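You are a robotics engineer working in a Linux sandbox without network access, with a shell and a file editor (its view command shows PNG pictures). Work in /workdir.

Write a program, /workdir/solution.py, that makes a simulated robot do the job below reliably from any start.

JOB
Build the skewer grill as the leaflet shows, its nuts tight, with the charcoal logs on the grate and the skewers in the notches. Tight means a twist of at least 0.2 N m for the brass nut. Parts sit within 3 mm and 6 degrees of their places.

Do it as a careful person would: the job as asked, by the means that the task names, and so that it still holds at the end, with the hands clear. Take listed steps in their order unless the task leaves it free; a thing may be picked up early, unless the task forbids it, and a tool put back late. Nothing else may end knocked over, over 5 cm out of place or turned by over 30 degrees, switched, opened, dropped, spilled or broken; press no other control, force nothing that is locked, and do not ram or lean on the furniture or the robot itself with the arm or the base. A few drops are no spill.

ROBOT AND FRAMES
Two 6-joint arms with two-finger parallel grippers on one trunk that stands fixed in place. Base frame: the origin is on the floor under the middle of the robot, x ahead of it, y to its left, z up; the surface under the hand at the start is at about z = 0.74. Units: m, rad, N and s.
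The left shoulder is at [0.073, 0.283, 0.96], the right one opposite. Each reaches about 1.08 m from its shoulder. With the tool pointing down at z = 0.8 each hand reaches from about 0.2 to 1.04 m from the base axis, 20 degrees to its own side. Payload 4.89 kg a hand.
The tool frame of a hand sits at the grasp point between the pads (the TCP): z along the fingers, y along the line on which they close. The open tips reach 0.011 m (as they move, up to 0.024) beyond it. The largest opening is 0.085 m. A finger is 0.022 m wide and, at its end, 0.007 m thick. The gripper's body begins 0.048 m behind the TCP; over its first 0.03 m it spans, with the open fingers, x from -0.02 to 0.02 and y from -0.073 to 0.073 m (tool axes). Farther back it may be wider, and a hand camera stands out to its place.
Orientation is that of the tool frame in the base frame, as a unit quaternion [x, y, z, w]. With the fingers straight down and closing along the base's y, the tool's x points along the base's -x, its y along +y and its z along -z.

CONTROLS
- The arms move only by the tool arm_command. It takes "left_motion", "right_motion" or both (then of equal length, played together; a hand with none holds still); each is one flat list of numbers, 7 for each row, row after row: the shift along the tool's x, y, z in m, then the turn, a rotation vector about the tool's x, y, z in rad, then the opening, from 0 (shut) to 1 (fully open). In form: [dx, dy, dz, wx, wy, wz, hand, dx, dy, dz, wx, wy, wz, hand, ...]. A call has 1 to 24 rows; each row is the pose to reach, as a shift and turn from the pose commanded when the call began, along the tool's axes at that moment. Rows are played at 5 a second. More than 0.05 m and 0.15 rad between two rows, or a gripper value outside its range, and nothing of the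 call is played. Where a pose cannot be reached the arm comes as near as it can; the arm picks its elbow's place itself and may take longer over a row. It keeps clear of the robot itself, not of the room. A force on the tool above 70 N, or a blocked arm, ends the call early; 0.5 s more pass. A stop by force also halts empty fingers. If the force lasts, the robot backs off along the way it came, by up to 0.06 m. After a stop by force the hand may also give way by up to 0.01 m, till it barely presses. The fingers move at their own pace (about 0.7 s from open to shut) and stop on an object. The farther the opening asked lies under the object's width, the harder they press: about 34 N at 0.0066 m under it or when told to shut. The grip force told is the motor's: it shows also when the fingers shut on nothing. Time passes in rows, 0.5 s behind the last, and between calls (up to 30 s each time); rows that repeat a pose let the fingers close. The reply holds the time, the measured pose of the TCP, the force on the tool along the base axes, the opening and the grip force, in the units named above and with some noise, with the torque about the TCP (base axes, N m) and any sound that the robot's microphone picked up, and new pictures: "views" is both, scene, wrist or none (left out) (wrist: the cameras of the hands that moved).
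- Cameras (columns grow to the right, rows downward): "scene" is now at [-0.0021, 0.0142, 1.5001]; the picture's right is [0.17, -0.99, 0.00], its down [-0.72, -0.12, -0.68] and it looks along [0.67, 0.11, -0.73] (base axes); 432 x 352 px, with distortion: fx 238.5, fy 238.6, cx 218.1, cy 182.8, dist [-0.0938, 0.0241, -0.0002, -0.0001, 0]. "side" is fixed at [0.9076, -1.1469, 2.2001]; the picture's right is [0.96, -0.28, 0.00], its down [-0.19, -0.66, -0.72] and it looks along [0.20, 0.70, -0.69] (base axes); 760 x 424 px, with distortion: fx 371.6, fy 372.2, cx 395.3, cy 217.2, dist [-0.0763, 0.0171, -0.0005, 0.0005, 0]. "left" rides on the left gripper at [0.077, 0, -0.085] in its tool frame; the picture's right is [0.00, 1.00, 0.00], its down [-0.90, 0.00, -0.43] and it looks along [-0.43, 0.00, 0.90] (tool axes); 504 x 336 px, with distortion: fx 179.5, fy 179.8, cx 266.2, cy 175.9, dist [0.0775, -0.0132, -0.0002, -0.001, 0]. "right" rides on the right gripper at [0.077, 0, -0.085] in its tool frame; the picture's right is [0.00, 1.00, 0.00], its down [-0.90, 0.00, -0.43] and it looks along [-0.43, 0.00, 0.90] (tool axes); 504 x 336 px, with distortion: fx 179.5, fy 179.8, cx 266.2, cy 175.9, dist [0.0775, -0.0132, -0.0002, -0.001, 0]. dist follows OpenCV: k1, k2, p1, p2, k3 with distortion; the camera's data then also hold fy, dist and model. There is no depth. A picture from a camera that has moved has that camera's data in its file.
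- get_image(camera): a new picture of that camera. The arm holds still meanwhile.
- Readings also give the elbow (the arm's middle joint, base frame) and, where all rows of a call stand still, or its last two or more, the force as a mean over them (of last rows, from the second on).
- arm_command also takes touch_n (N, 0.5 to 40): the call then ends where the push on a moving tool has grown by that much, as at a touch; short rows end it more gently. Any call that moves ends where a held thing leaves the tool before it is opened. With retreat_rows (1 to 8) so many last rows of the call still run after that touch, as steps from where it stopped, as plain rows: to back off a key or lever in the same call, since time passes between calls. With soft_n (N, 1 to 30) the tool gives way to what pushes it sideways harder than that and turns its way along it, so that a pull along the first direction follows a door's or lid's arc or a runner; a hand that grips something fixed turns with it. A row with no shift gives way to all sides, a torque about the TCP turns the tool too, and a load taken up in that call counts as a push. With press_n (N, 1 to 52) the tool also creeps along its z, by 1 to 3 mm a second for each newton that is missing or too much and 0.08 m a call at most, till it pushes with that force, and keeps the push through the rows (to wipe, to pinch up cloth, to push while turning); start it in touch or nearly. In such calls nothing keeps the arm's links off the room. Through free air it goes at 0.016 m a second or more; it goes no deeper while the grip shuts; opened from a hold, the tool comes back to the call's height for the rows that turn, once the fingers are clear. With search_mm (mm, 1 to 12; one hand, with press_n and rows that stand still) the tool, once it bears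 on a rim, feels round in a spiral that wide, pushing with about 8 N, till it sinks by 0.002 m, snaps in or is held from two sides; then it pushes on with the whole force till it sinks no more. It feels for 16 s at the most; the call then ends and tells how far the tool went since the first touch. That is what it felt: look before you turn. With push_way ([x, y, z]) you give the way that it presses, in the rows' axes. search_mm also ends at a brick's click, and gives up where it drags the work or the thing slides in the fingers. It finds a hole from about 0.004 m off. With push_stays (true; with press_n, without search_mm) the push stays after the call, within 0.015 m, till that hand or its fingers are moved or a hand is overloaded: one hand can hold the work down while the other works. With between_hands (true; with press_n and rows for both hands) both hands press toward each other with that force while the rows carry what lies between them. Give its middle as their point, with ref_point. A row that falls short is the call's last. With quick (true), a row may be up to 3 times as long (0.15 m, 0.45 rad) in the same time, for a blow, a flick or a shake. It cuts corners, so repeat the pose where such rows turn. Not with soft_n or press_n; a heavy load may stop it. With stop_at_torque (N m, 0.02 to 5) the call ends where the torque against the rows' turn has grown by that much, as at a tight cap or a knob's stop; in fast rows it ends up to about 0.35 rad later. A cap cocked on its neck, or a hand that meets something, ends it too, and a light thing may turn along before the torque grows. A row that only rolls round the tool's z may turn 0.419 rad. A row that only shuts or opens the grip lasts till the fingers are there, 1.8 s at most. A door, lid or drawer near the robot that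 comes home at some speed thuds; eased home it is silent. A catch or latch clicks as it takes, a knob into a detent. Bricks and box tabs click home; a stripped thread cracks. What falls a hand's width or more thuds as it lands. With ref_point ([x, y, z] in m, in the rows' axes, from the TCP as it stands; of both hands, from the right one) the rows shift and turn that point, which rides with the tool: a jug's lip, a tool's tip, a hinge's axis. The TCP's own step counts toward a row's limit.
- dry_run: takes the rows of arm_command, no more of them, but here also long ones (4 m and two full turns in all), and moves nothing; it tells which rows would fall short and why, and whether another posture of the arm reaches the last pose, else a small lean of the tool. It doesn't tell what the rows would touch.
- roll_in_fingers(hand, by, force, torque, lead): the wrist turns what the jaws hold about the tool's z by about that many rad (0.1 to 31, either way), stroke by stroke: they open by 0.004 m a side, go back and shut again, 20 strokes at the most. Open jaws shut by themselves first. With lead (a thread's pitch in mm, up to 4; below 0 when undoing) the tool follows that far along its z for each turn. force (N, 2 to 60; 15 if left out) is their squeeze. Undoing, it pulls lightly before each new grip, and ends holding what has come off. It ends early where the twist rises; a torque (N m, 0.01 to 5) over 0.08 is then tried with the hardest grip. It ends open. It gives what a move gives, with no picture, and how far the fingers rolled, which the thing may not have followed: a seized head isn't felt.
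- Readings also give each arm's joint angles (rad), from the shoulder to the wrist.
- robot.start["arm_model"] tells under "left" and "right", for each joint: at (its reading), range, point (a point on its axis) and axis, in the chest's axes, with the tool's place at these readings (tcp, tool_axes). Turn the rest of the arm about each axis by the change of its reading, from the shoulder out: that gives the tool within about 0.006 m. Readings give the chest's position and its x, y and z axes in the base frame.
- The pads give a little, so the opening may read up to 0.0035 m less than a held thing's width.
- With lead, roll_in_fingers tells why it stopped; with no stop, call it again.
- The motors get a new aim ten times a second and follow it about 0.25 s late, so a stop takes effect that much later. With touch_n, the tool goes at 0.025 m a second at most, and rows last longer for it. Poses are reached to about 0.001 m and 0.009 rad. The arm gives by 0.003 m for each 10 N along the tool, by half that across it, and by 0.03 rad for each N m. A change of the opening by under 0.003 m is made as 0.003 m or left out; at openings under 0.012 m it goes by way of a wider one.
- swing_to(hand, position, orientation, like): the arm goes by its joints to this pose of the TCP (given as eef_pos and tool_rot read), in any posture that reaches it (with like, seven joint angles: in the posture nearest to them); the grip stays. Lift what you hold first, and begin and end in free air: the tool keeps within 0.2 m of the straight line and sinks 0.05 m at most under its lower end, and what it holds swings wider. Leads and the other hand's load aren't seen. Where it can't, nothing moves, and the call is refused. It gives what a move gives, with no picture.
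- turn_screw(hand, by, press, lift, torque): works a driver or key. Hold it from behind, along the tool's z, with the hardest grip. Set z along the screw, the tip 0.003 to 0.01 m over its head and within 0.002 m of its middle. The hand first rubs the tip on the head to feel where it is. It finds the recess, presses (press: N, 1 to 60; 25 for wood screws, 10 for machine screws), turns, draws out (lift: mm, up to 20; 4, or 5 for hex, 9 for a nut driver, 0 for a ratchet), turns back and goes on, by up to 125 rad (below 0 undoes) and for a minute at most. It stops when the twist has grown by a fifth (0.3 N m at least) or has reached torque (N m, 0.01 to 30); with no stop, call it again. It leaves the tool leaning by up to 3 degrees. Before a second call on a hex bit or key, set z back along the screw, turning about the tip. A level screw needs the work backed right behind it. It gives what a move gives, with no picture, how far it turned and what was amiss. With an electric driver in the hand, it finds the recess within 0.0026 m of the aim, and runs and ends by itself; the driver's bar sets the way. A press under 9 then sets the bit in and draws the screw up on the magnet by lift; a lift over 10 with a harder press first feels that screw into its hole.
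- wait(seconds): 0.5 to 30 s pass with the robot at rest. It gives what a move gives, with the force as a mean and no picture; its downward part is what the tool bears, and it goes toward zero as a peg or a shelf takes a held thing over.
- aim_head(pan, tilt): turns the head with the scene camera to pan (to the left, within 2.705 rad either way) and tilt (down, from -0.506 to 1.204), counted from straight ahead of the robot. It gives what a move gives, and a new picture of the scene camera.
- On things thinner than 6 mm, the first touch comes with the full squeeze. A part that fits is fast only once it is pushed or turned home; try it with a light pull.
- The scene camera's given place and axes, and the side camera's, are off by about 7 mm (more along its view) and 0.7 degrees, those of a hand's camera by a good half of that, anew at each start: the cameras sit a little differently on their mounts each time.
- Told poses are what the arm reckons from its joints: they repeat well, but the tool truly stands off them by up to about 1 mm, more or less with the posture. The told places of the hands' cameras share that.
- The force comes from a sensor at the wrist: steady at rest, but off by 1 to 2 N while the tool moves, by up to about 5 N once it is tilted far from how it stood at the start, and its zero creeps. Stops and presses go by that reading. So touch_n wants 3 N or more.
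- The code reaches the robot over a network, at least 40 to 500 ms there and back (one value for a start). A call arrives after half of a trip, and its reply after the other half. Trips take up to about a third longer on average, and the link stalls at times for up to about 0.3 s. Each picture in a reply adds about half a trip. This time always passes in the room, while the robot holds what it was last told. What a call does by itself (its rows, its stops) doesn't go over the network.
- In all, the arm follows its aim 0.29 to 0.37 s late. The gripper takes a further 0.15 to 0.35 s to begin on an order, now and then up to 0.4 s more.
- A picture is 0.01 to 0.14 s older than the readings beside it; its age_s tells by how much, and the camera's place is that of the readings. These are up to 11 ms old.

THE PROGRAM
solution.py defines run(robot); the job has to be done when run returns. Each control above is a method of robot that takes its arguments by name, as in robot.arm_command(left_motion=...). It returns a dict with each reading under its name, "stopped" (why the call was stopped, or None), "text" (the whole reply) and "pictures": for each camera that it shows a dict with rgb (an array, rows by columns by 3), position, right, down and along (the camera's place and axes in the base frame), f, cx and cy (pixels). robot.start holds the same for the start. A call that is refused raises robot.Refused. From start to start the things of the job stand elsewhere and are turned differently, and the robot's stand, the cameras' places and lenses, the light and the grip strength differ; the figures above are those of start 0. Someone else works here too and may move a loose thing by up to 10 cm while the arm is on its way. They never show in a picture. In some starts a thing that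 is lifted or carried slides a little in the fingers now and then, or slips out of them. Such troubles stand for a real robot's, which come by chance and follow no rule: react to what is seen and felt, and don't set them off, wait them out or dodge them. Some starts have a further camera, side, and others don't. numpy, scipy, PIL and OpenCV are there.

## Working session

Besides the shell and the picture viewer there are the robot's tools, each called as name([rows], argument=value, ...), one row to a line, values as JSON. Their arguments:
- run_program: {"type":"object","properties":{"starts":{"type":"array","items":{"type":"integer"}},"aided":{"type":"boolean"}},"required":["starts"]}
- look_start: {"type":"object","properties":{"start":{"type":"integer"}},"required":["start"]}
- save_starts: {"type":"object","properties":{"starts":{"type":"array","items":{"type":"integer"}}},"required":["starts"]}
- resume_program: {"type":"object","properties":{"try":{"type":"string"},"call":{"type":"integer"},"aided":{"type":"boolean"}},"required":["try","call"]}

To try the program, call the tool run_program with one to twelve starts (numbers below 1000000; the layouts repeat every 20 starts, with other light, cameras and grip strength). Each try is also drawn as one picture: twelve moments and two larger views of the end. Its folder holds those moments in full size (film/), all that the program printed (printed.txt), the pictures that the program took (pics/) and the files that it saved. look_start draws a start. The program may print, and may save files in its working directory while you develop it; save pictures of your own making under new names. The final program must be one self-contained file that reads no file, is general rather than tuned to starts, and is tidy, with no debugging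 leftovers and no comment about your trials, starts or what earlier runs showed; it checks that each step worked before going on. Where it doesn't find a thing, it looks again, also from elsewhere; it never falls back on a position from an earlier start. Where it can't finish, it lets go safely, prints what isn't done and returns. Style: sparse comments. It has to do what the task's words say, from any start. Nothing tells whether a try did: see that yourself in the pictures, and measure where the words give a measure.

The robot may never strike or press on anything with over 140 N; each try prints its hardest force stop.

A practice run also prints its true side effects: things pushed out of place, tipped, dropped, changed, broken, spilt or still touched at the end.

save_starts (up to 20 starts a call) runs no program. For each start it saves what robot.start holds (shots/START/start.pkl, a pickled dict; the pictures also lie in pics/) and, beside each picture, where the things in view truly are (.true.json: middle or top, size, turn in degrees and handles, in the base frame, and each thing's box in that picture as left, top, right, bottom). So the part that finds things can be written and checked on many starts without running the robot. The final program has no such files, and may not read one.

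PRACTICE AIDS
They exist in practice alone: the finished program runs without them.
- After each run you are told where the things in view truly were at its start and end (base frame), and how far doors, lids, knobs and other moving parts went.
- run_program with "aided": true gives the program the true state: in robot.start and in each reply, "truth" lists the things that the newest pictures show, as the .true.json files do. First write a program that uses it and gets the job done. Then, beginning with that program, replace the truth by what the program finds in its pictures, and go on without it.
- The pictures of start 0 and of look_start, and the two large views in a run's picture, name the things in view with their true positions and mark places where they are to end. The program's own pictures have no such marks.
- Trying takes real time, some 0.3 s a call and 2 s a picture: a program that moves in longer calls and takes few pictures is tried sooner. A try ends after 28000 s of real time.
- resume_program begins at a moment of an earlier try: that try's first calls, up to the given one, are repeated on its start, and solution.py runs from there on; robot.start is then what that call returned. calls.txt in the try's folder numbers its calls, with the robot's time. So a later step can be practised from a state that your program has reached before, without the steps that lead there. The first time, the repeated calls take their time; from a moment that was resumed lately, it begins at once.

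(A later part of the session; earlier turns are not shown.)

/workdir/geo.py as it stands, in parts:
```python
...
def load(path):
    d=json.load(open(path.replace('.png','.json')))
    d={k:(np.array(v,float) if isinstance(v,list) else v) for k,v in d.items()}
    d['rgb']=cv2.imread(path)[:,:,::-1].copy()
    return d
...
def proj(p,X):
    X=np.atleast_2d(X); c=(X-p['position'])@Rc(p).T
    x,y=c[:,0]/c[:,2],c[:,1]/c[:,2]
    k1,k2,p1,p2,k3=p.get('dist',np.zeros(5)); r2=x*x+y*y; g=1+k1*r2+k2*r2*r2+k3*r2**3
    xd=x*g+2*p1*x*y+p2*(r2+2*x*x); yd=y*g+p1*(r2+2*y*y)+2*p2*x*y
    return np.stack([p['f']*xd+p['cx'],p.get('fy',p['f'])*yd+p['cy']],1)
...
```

```bash
cd /workdir; ls runs/003_start0 runs/003_start0/pics | head -100 | tr '\n' ' '; head -c 5000 runs/003_start0/printed.txt; head -5 runs/003_start0/calls.txt | cut -c1-300
```

```text
runs/003_start0: calls.txt film film.png pics printed.txt solution.py  runs/003_start0/pics: 000_left.json 000_left.png 000_right.json 000_right.png 000_scene.json 000_scene.png 000_side.json 000_side.png 003_right.json 003_right.png 005_right.json 005_right.png 006_right.json 006_right.png 007_right.json 007_right.png 008_right.json 008_right.png 010_right.json 010_right.png 011_right.json 011_right.png 012_right.json 012_right.png 015_right.json 015_right.png 016_right.json 016_right.png 018_right.json 018_right.png 020_right.json 020_right.png 021_right.json 021_right.png 022_right.json 022_right.png 023_right.json 023_right.png 025_right.json 025_right.png 026_right.json 026_right.png 027_right.json 027_right.png 028_right.json 028_right.png 030_right.json 030_right.png 031_right.json 031_right.png 032_right.json 032_right.png 034_right.json 034_right.png 035_right.json 035_right.png 036_right.json 036_right.png 038_right.json 038_right.png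 039_right.json 039_right.png 040_right.json 040_right.png 041_right.json 041_right.png 044_right.json 044_right.png 046_right.json 046_right.png 047_right.json 047_right.png 048_right.json 048_right.png 050_right.json 050_right.png 051_right.json 051_right.png 052_right.json 052_right.png 054_right.json 054_right.png 055_right.json 055_right.png 056_right.json 056_right.png 057_right.json 057_right.png 059_right.json 059_right.png 060_right.json left t 2.1 err [-0.8  0.3  0.3] [-2.  0.  0.] F [-0.2 -0.7 -0.4] None
t: 2.1
left_eef_pos: [0.4492, 0.5503, 1.1003]
left_tool_rot: [0.0, 1.0, -0.001, 0.0]
left_force: [-0.2, -0.7, -0.4]
left_ft_torque: [0.09, -0.02, 0.03]
left_opening: 0.0852
left_grip_force: 0.1
left_joint angles: [-0.656, -0.244, 0.0, 1.892, 1.646, 1.569, -0.658]
left_elbow: [-0.0169, 0.3521, 1.372]
right_eef_pos: [0.5573, -0.0589, 1.1007]
right_tool_rot: [0.0, 1.0, 0.001, 0.0]
right_force: [0.1, 0.3, 0.4]
right_ft_torque: [-0.04, 0.01, 0.0]
right_opening: 0.0852
right_grip_force: 0.1
right_joint angles: [0.408, 0.258, 0.0, 1.384, 1.644, 1.569, 0.408]
right_elbow: [0.1571, -0.3708, 1.371]
left joints allow a turn about the tool's z of: [2.269, -3.665]
chest position: [-0.0001, 0.0, 0.9598]
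chest axes: [[1.0, 0.0001, 0.0], [-0.0001, 1.0, -0.0001], [0.0, 0.0001, 1.0]]
head pan, tilt: [0.168, 0.822]
dict_keys(['stopped', 'text', 't', 'left_eef_pos', 'left_tool_rot', 'left_force', 'left_ft_torque', 'left_opening', 'left_grip_force', 'left_joint angles', 'left_elbow', 'right_eef_pos', 'right_tool_rot', 'right_force', 'right_ft_torque', 'right_opening', 'right_grip_force', 'right_joint angles', 'right_elbow', "left joints allow a turn about the tool's z of", 'chest position', 'chest axes', 'head pan, tilt', 'truth', 'pictures'])
right t 4.4 err [-0.1  0.   0.1] [-1.  -7.9 -3.9] F [ 0.3  0.9 -0.5] None
right t 6.0 err [-134.8  -89.8   78.7] [0.5 2.8 1.9] F [ 0.8  0.7 -0.9] None
right t 7.1 err [-132.1   13.4   77.2] [2.5 4.7 1.4] F [ 0.   0.8 -0.8] None
right t 8.2 err [-113.7   99.7   64.7] [ 4.4 12.9  0.9] F [ 0.4  1.1 -1. ] None
right t 10.7 err [-1.   0.1 -1. ] [ 1.9  2.2 -0.5] F [ 0.1  1.  -0.9] None
right t 12.3 err [0.3 0.4 1.3] [ 0.5 -6.   1.9] F [ 0.6  1.1 -0.7] None
right t 14.0 err [-0.3  0.3 -0.8] [ 1.9  0.3 -0.5] F [ 0.2  0.9 -1.5] None
right t 15.2 err [ -0.8 -63.6  -0.5] [2.4 0.3 1.4] F [ 0.6  0.5 -1.3] None
right t 16.3 err [  -2.  -164.8   -0.3] [ 3.9  2.2 -1. ] F [ 0.3  1.1 -1.3] None
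t: 16.3
left_eef_pos: [0.4496, 0.55, 1.1001]
left_tool_rot: [0.0, 1.0, 0.0, 0.0]
left_force: [0.0, -0.3, -0.3]
left_ft_torque: [0.03, 0.01, 0.02]
left_opening: 0.0852
left_grip_force: 0.1
left_joint angles: [-0.654, -0.244, 0.0, 1.892, 1.648, 1.571, -0.654]
left_elbow: [-0.0169, 0.3521, 1.372]
right_eef_pos: [0.9819, 0.0152, 0.8814]
right_tool_rot: [0.0, 0.966, 0.002, 0.26]
right_force: [0.3, 1.1, -1.3]
right_ft_torque: [-0.17, -0.13, -0.14]
right_opening: 0.0852
right_grip_force: 0.0
right_joint angles: [0.349, 1.459, 0.0, 0.021, 1.981, 1.74, 0.304]
right_elbow: [0.4541, -0.2691, 1.007]
right hand out of reach, approached as far as the arm can: row 1 (row 1: joint 3 at its end (1 is at the shoulder); short by 0.03 m and 0.0 rad)
right joints allow a turn about the tool's z of: [2.618, -3.316]
chest position: [-0.0001, -0.0001, 0.9598]
chest axes: [[1.0, 0.0, 0.0], [0.0, 1.0, 0.0], [0.0, 0.0, 1.0]]
head pan, tilt: [0.168, 0.822]
right t 17.4 err [ 17.8  -0.5 -28.4] [  2.2 255.8   1.7] F [ 0.4  1.  -1.2] None
right t 18.4 err [  18.2 -113.4    8.4] [  2.2 255.8   1.7] F [ 0.   0.6 -0.5] None
right t 20.1 err [-0.1 -0.2 -0.1] [ 0.  -1.2  0. ] F [ 0.1  0.7 -0.6] None
right t 21.8 err [ 35.1 -27.2 -42.1] [ 6. 94.  2.] F [ 0.4 -0.1 -0.3] None
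right t 23.8 err [-0.6  0.3 -0.4] [-4. -4.  0.] F [-0.4 -0.2 -0.1] None
right t 25.1 err [ -1.7 -87.9  -0.5] [8. 4. 0.] F [ 0.2 -0.4 -0.1] None
right t 27.0 err [-0.6 -0.1  0.5] [-4.  2.  0.] F [0.1 0.2 0. ] None
right t 28.8 err [-16.2 -33.6   0.4] [-4.  4.  0.] F [-0.2 -0.2 -0.1] None
right t 29.8 err [ -16.9 -142.4   -0.8] [-4.  4.  0.] F [-0.1 -0.6 -0.1] None
right t 31.5 err [ 0.  -0.8  0.1] [ 8.  2. -2.] F [-0.2 -0.2 -0.3] None
right t 32.8 err [-30.1 -78.6  -1.3] [6. 2. 0.] F [ 0.5 -0.3 -0.4] None
right t 33.8 err [ -30.8 -196.6   -0.8] [6. 4. 0.] F [-0.5  0.1 -0.5] None
right t 35.1 err [-12.   16.6  -1.1] [ 6.  6. -2.] F [-0.3 -0.3 -0.4] None
right t 37.2 err [-0.2  0.7  0.5] [ 2. -2.  0.] F [ 0.2 -0.4 -0.6] None
right t 39.0 err [ -1.2 -31.9  -1.3] [ 4.  6. -2.] F [ 0.3 -0.2 -0.4] None
right t 41.4 err [-0.5  0.   1. ] [-4.  0. -2.] F [ 0.   0.2 -0.4] None
right t 44.8 err [0.2 0.2 0.1] [-0.  -2.8  1.4] F [ 0.2  0.3 -0.1] None
right t 46.3 err [-0.1  0.8  0.3] [1.4 4.2 1.4] F [ 0.3 -0.5 -0.2] None
right t 47.7 err [ -0.5 -27.3  -0.7] [-7.1  7.1  2.8] F [ 0.1  0.5 -0.4] None
right t 48.8 err [  -2.2 -114.4   -0.9] [-7.1  7.1  2.8] F [ 0.  -0.2  0.3] None
right t 49.8 err [  -3.  -181.5   -0.6] [-8.5  8.5  2.8] F [ 0.1  0.1 -0.5] None
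right t 51.6 err [ 0.3 -0.8  0. ] [-4.2 -1.4  2.8] F [ 0.   0.  -0.7] None
right t 53.1 err [-6.1 -0.9 -0.3] [-2.8  2.8 -7.1] F [ 0.  -0.2 -0.3] None
right t 56.5 err [-0.7 -0.2  0.2] [ 4.  0. -2.] F [ 0.5 -0.1 -0.4] None
right t 58.2 err [ 0.  -0.2 -0.2] [-8. -4.  8.] F [0.3 0.  0.1] None
right t 59.9 err [0.1 0.1 0. ] [0. 6. 0.] F [ 0.5 -0.4 -0.3] None
right t 61.6 err [0.7 0.2 0.7] [ 4. -8.  0.] F [-0.1 -0.2 -0.4] None
right t 63.9 err [-0.3 -0.7  0.1] [-2.  4. -2.] F [0.21 2.1 s arm_command
2 4.4 s arm_command
3 6.0 s arm_command
4 7.1 s arm_command
5 8.2 s arm_command
```

```bash
cd /workdir; cat > leaf.py <<'E'
from geo import *
import glob
fs=sorted(glob.glob('runs/003_start0/pics/*_right.png'))
n = np.array([-0.866, 0, 0.5]); u = np.array([0.5, 0, 0.866])
S=3000
yy,hh=np.meshgrid(np.linspace(0.24,-0.19,int(.43*S)),np.linspace(0.305,0,int(.305*S)))
X=np.array([0.955,0,0.74])+yy[...,None]*np.array([0,1,0])+hh[...,None]*u
out=[]
for i in (1,4,5,6):
    p=load(fs[i]); uv=proj(p,X.reshape(-1,3)).reshape(*yy.shape,2).astype(np.float32)
    im=cv2.remap(p['rgb'][:,:,::-1],uv[...,0],uv[...,1],cv2.INTER_CUBIC)
    out.append(im)
    cv2.imwrite(f'view/l{i}.png',im)
ims=[cv2.resize(cv2.imread(f)[::-1,::-1],None,fx=2,fy=2,interpolation=cv2.INTER_CUBIC) for f in (fs[4],fs[5],fs[6],fs[7])]
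cv2.imwrite('view/a.png',np.vstack([np.hstack(ims[:2]),np.hstack(ims[2:])]))
E
python3 leaf.py
```

```text
(no output)
```

View /workdir/view/a.png

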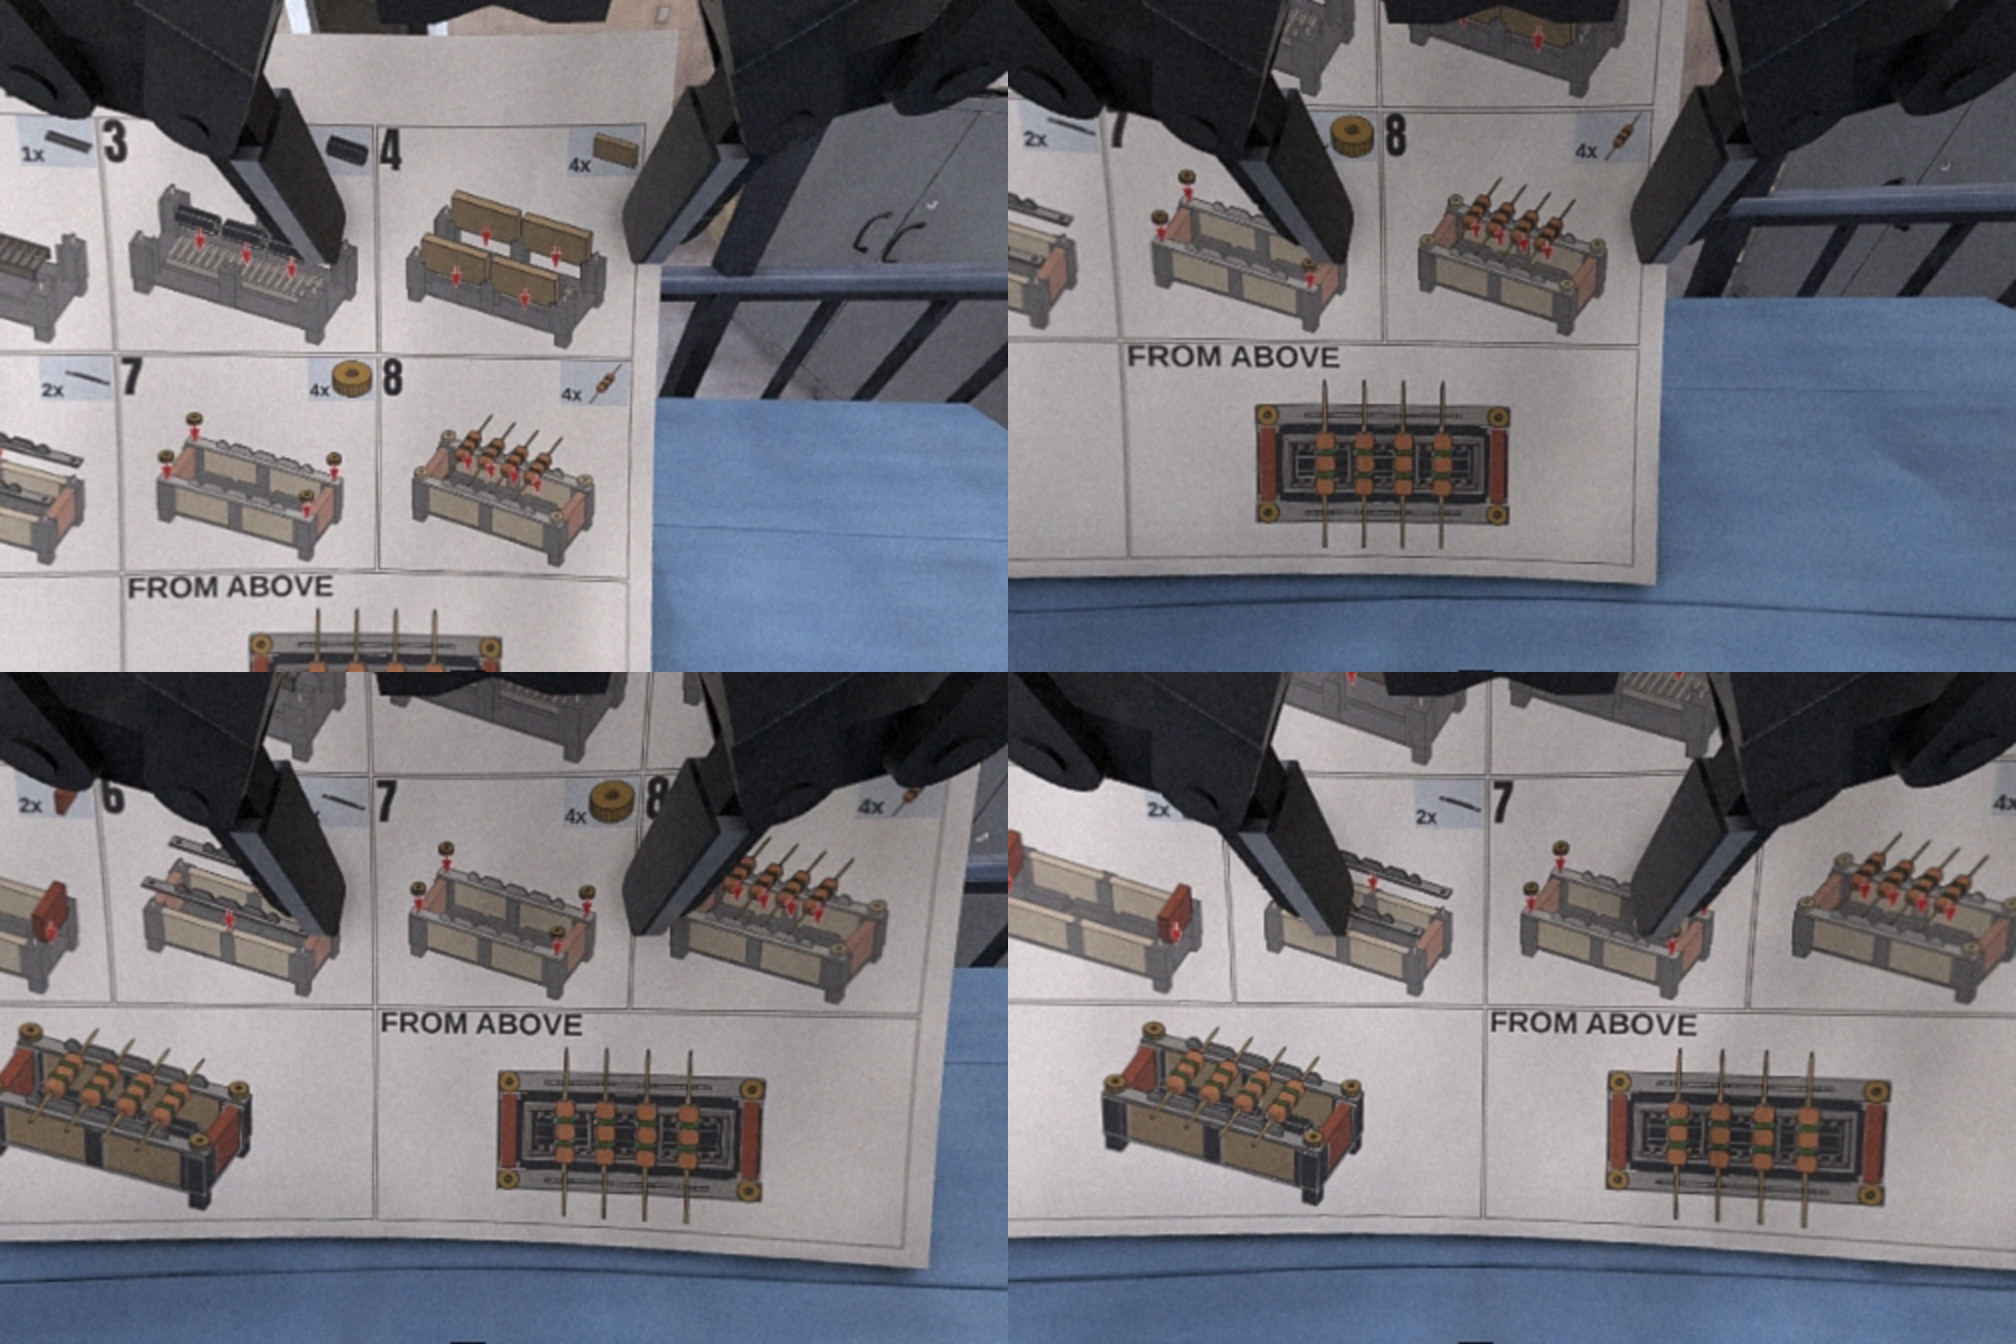

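```bash
cd /workdir; cat > grid.py <<'E'
import sys,cv2,numpy as np
# grid.py out scale cols gamma files...
out,k,cols,g=sys.argv[1],float(sys.argv[2]),int(sys.argv[3]),float(sys.argv[4])
ims=[]
for f in sys.argv[5:]:
    im=cv2.imread(f); im=((im/255.)**g*255).astype(np.uint8)
    im=cv2.resize(im,None,fx=k,fy=k,interpolation=cv2.INTER_CUBIC)
    cv2.putText(im,f.split('/')[-1][:-4],(5,22),0,0.7,(0,0,255),2); ims.append(im)
H=max(i.shape[0] for i in ims);W=max(i.shape[1] for i in ims)
ims=[cv2.copyMakeBorder(i,0,H-i.shape[0],0,W-i.shape[1],0) for i in ims]
while len(ims)%cols: ims.append(np.zeros_like(ims[0]))
cv2.imwrite(out,np.vstack([np.hstack(ims[i:i+cols]) for i in range(0,len(ims),cols)]))
E
P=runs/003_start0/pics; python3 grid.py view/a.png 2 2 0.55 $P/018_right.png $P/021_right.png $P/025_right.png $P/030_right.png; python3 grid.py view/b.png 2 2 0.55 $P/034_right.png $P/035_right.png $P/036_right.png $P/040_right.png
```

```text
(no output)
```

View /workdir/view/a.png

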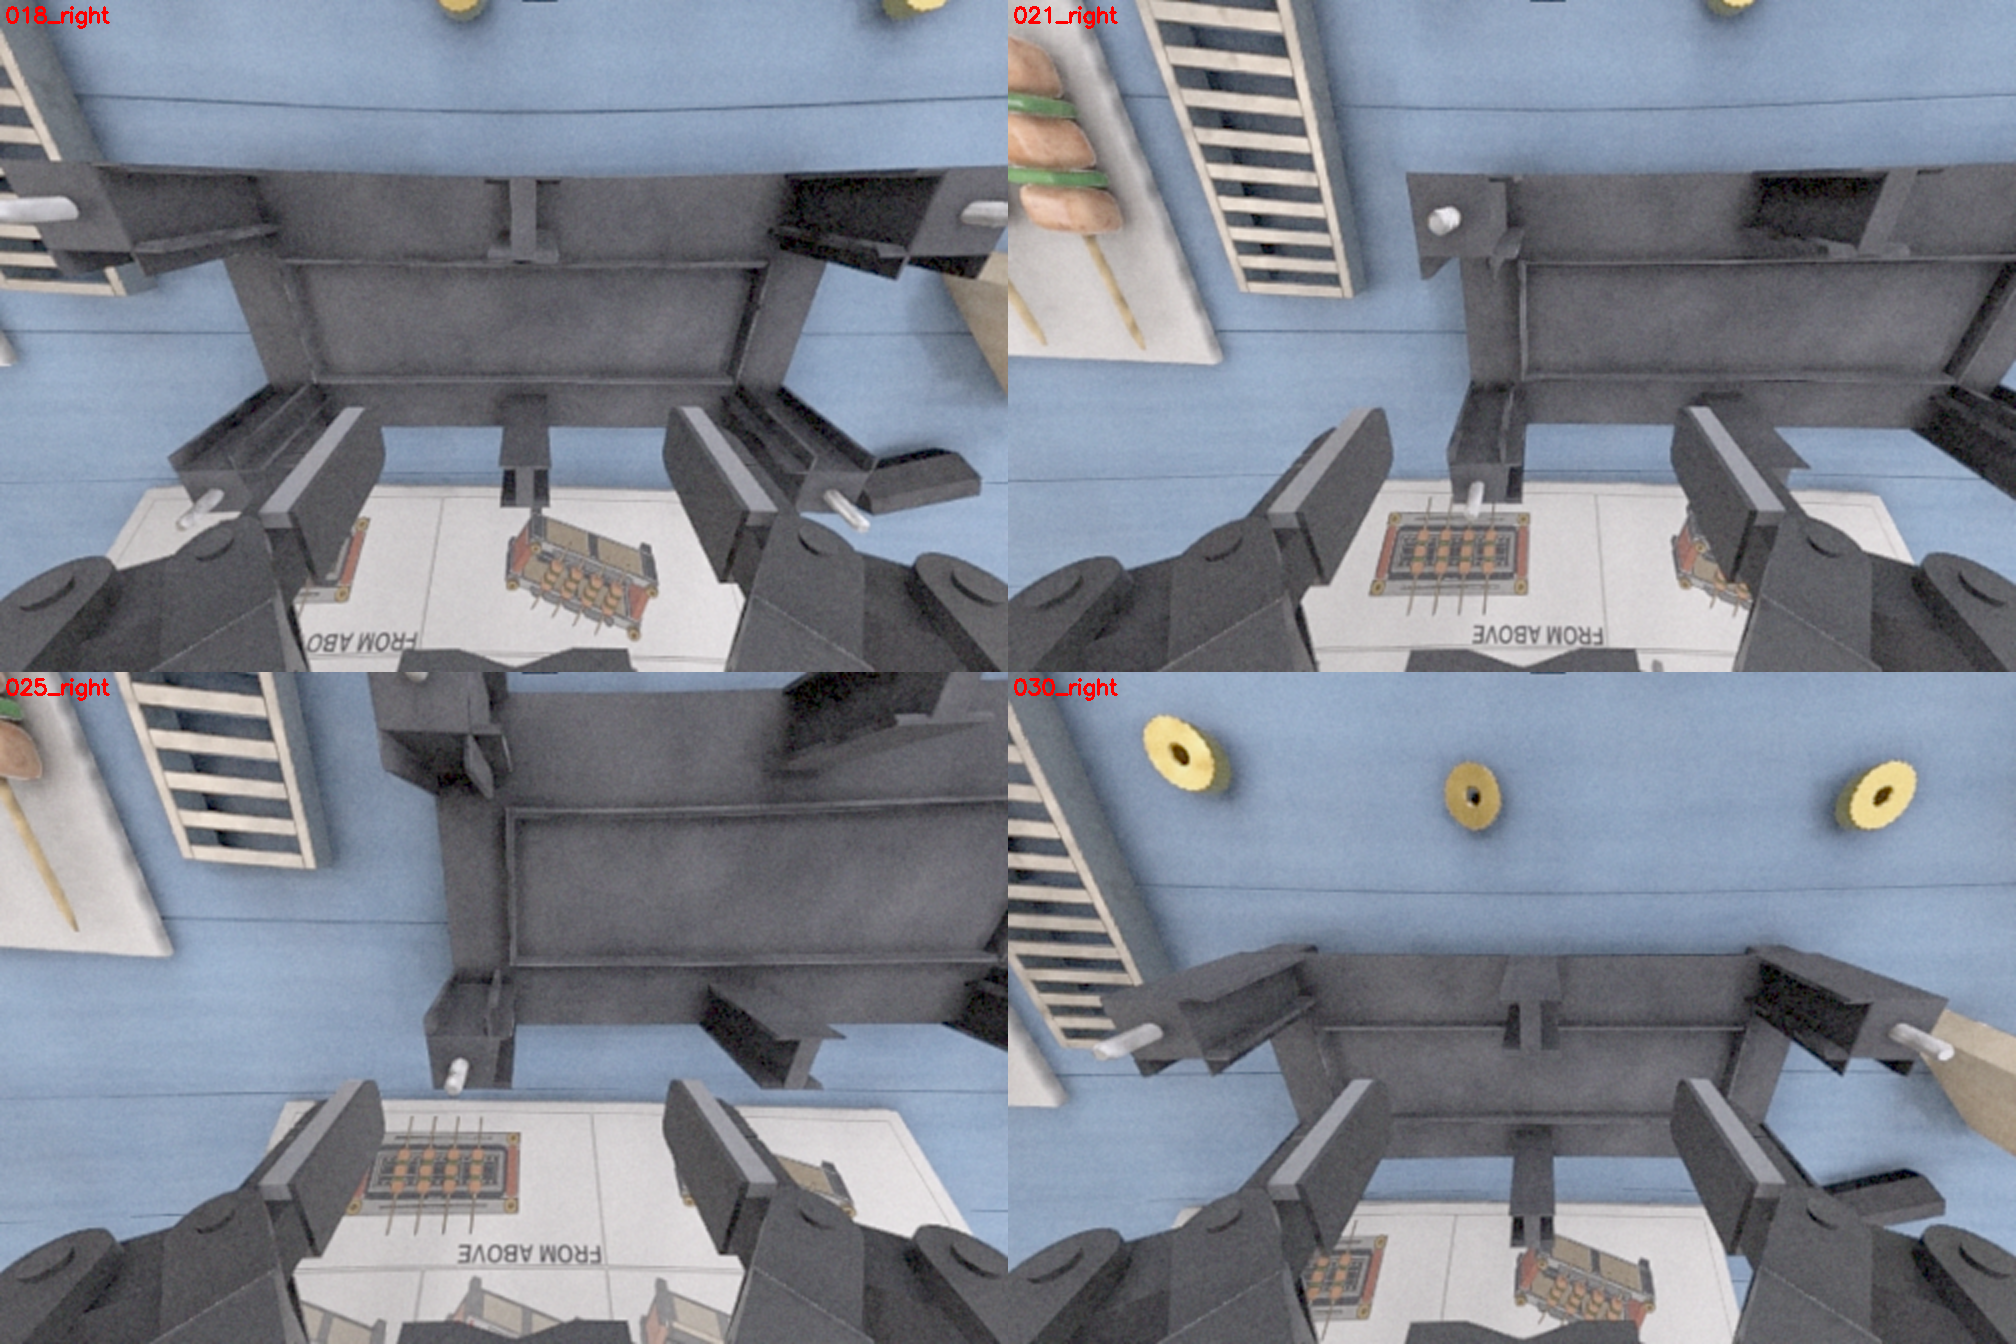

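View /workdir/view/b.png

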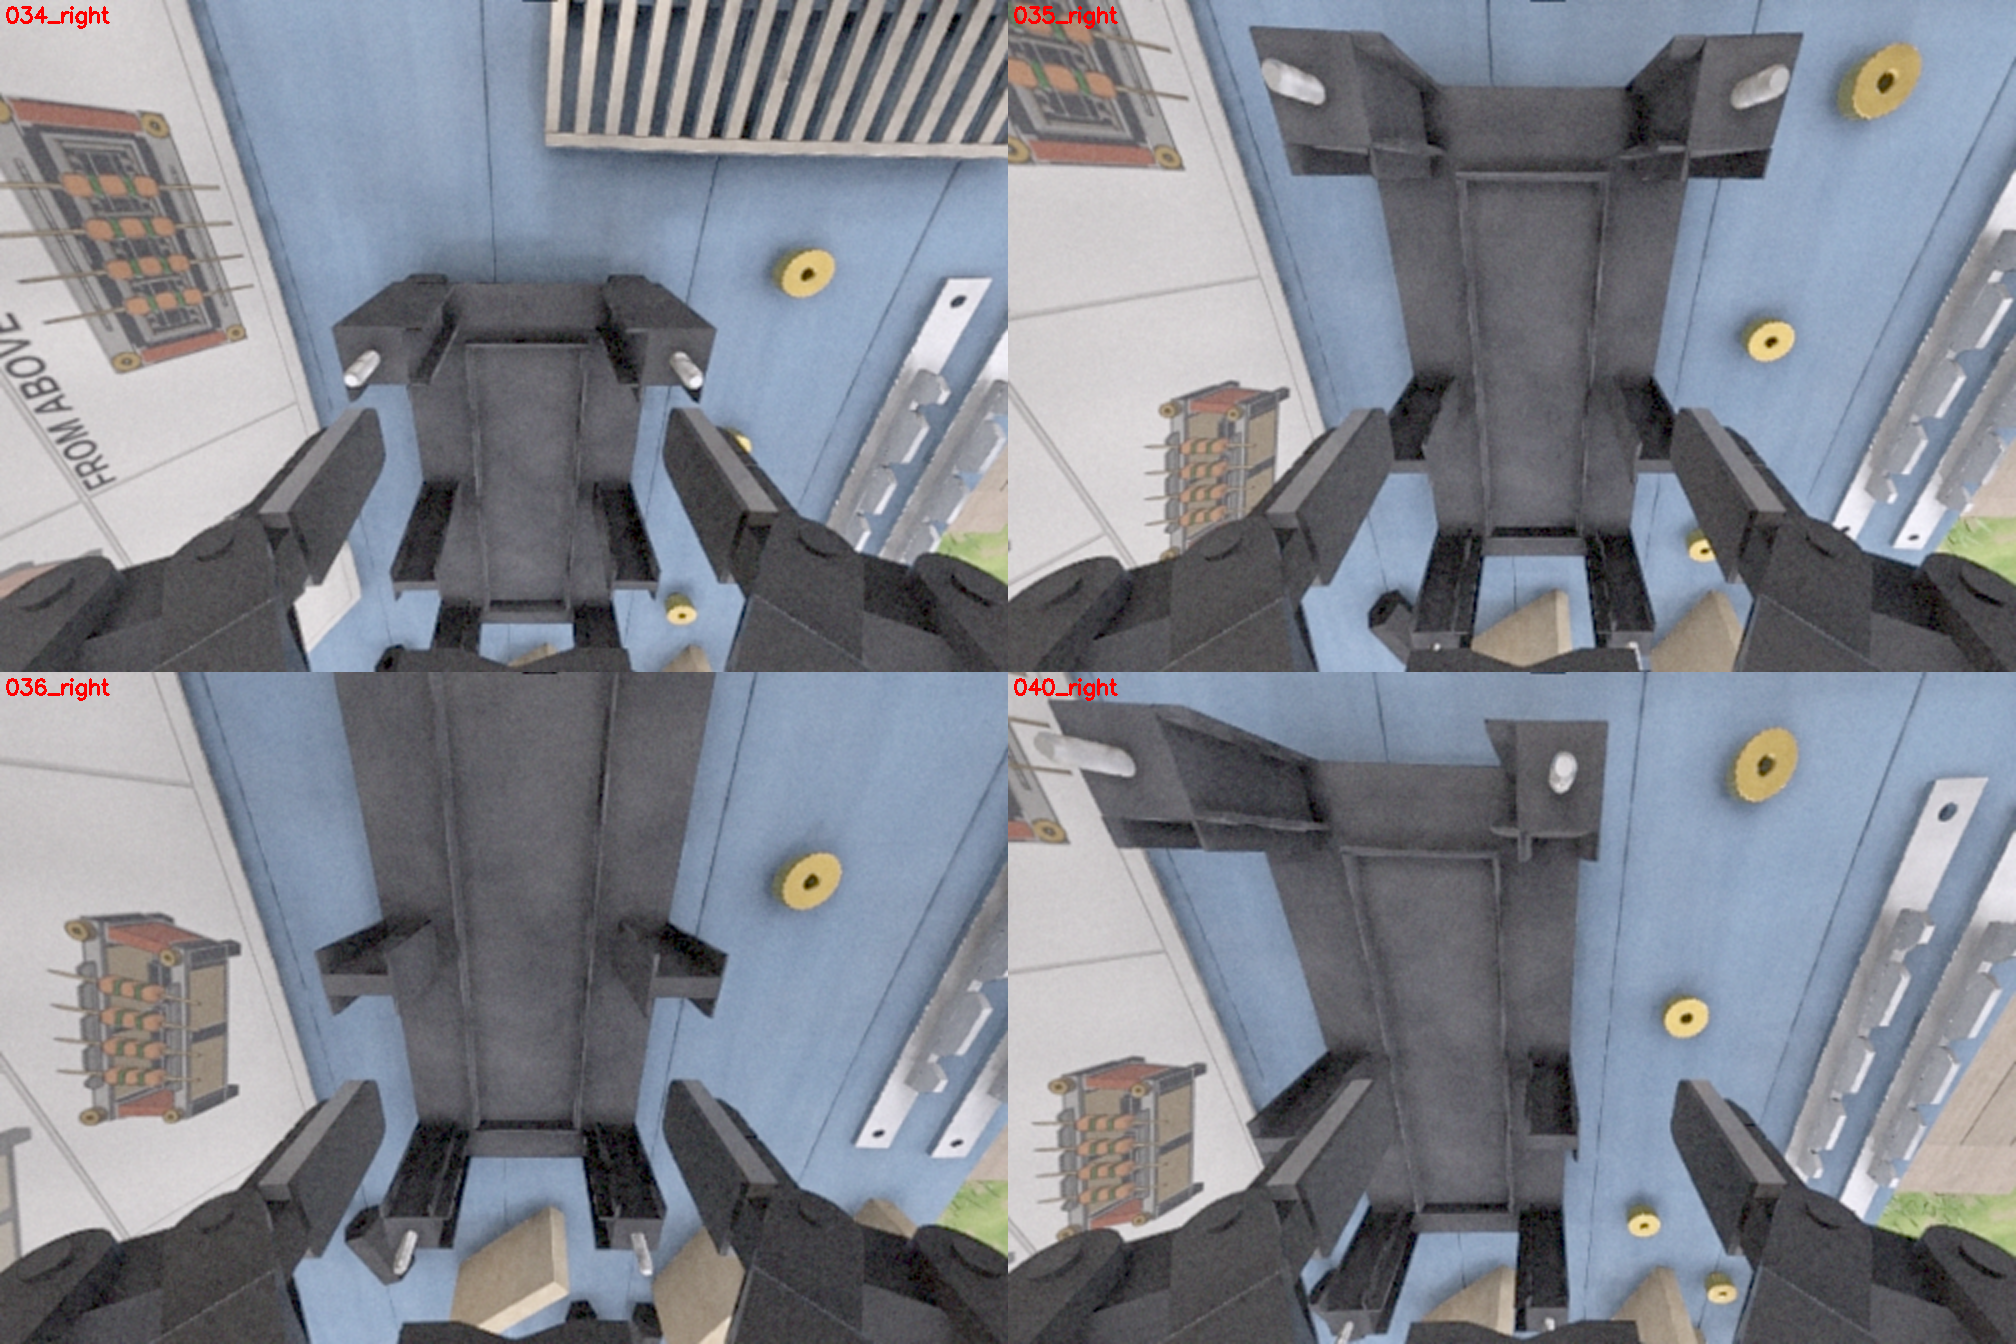

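```bash
cd /workdir; P=runs/003_start0/pics; python3 grid.py view/a.png 2 2 0.9 $P/046_right.png $P/048_right.png $P/050_right.png $P/054_right.png; python3 grid.py view/b.png 2 2 0.9 $P/052_right.png $P/055_right.png $P/056_right.png $P/057_right.png
```

```text
(no output)
```

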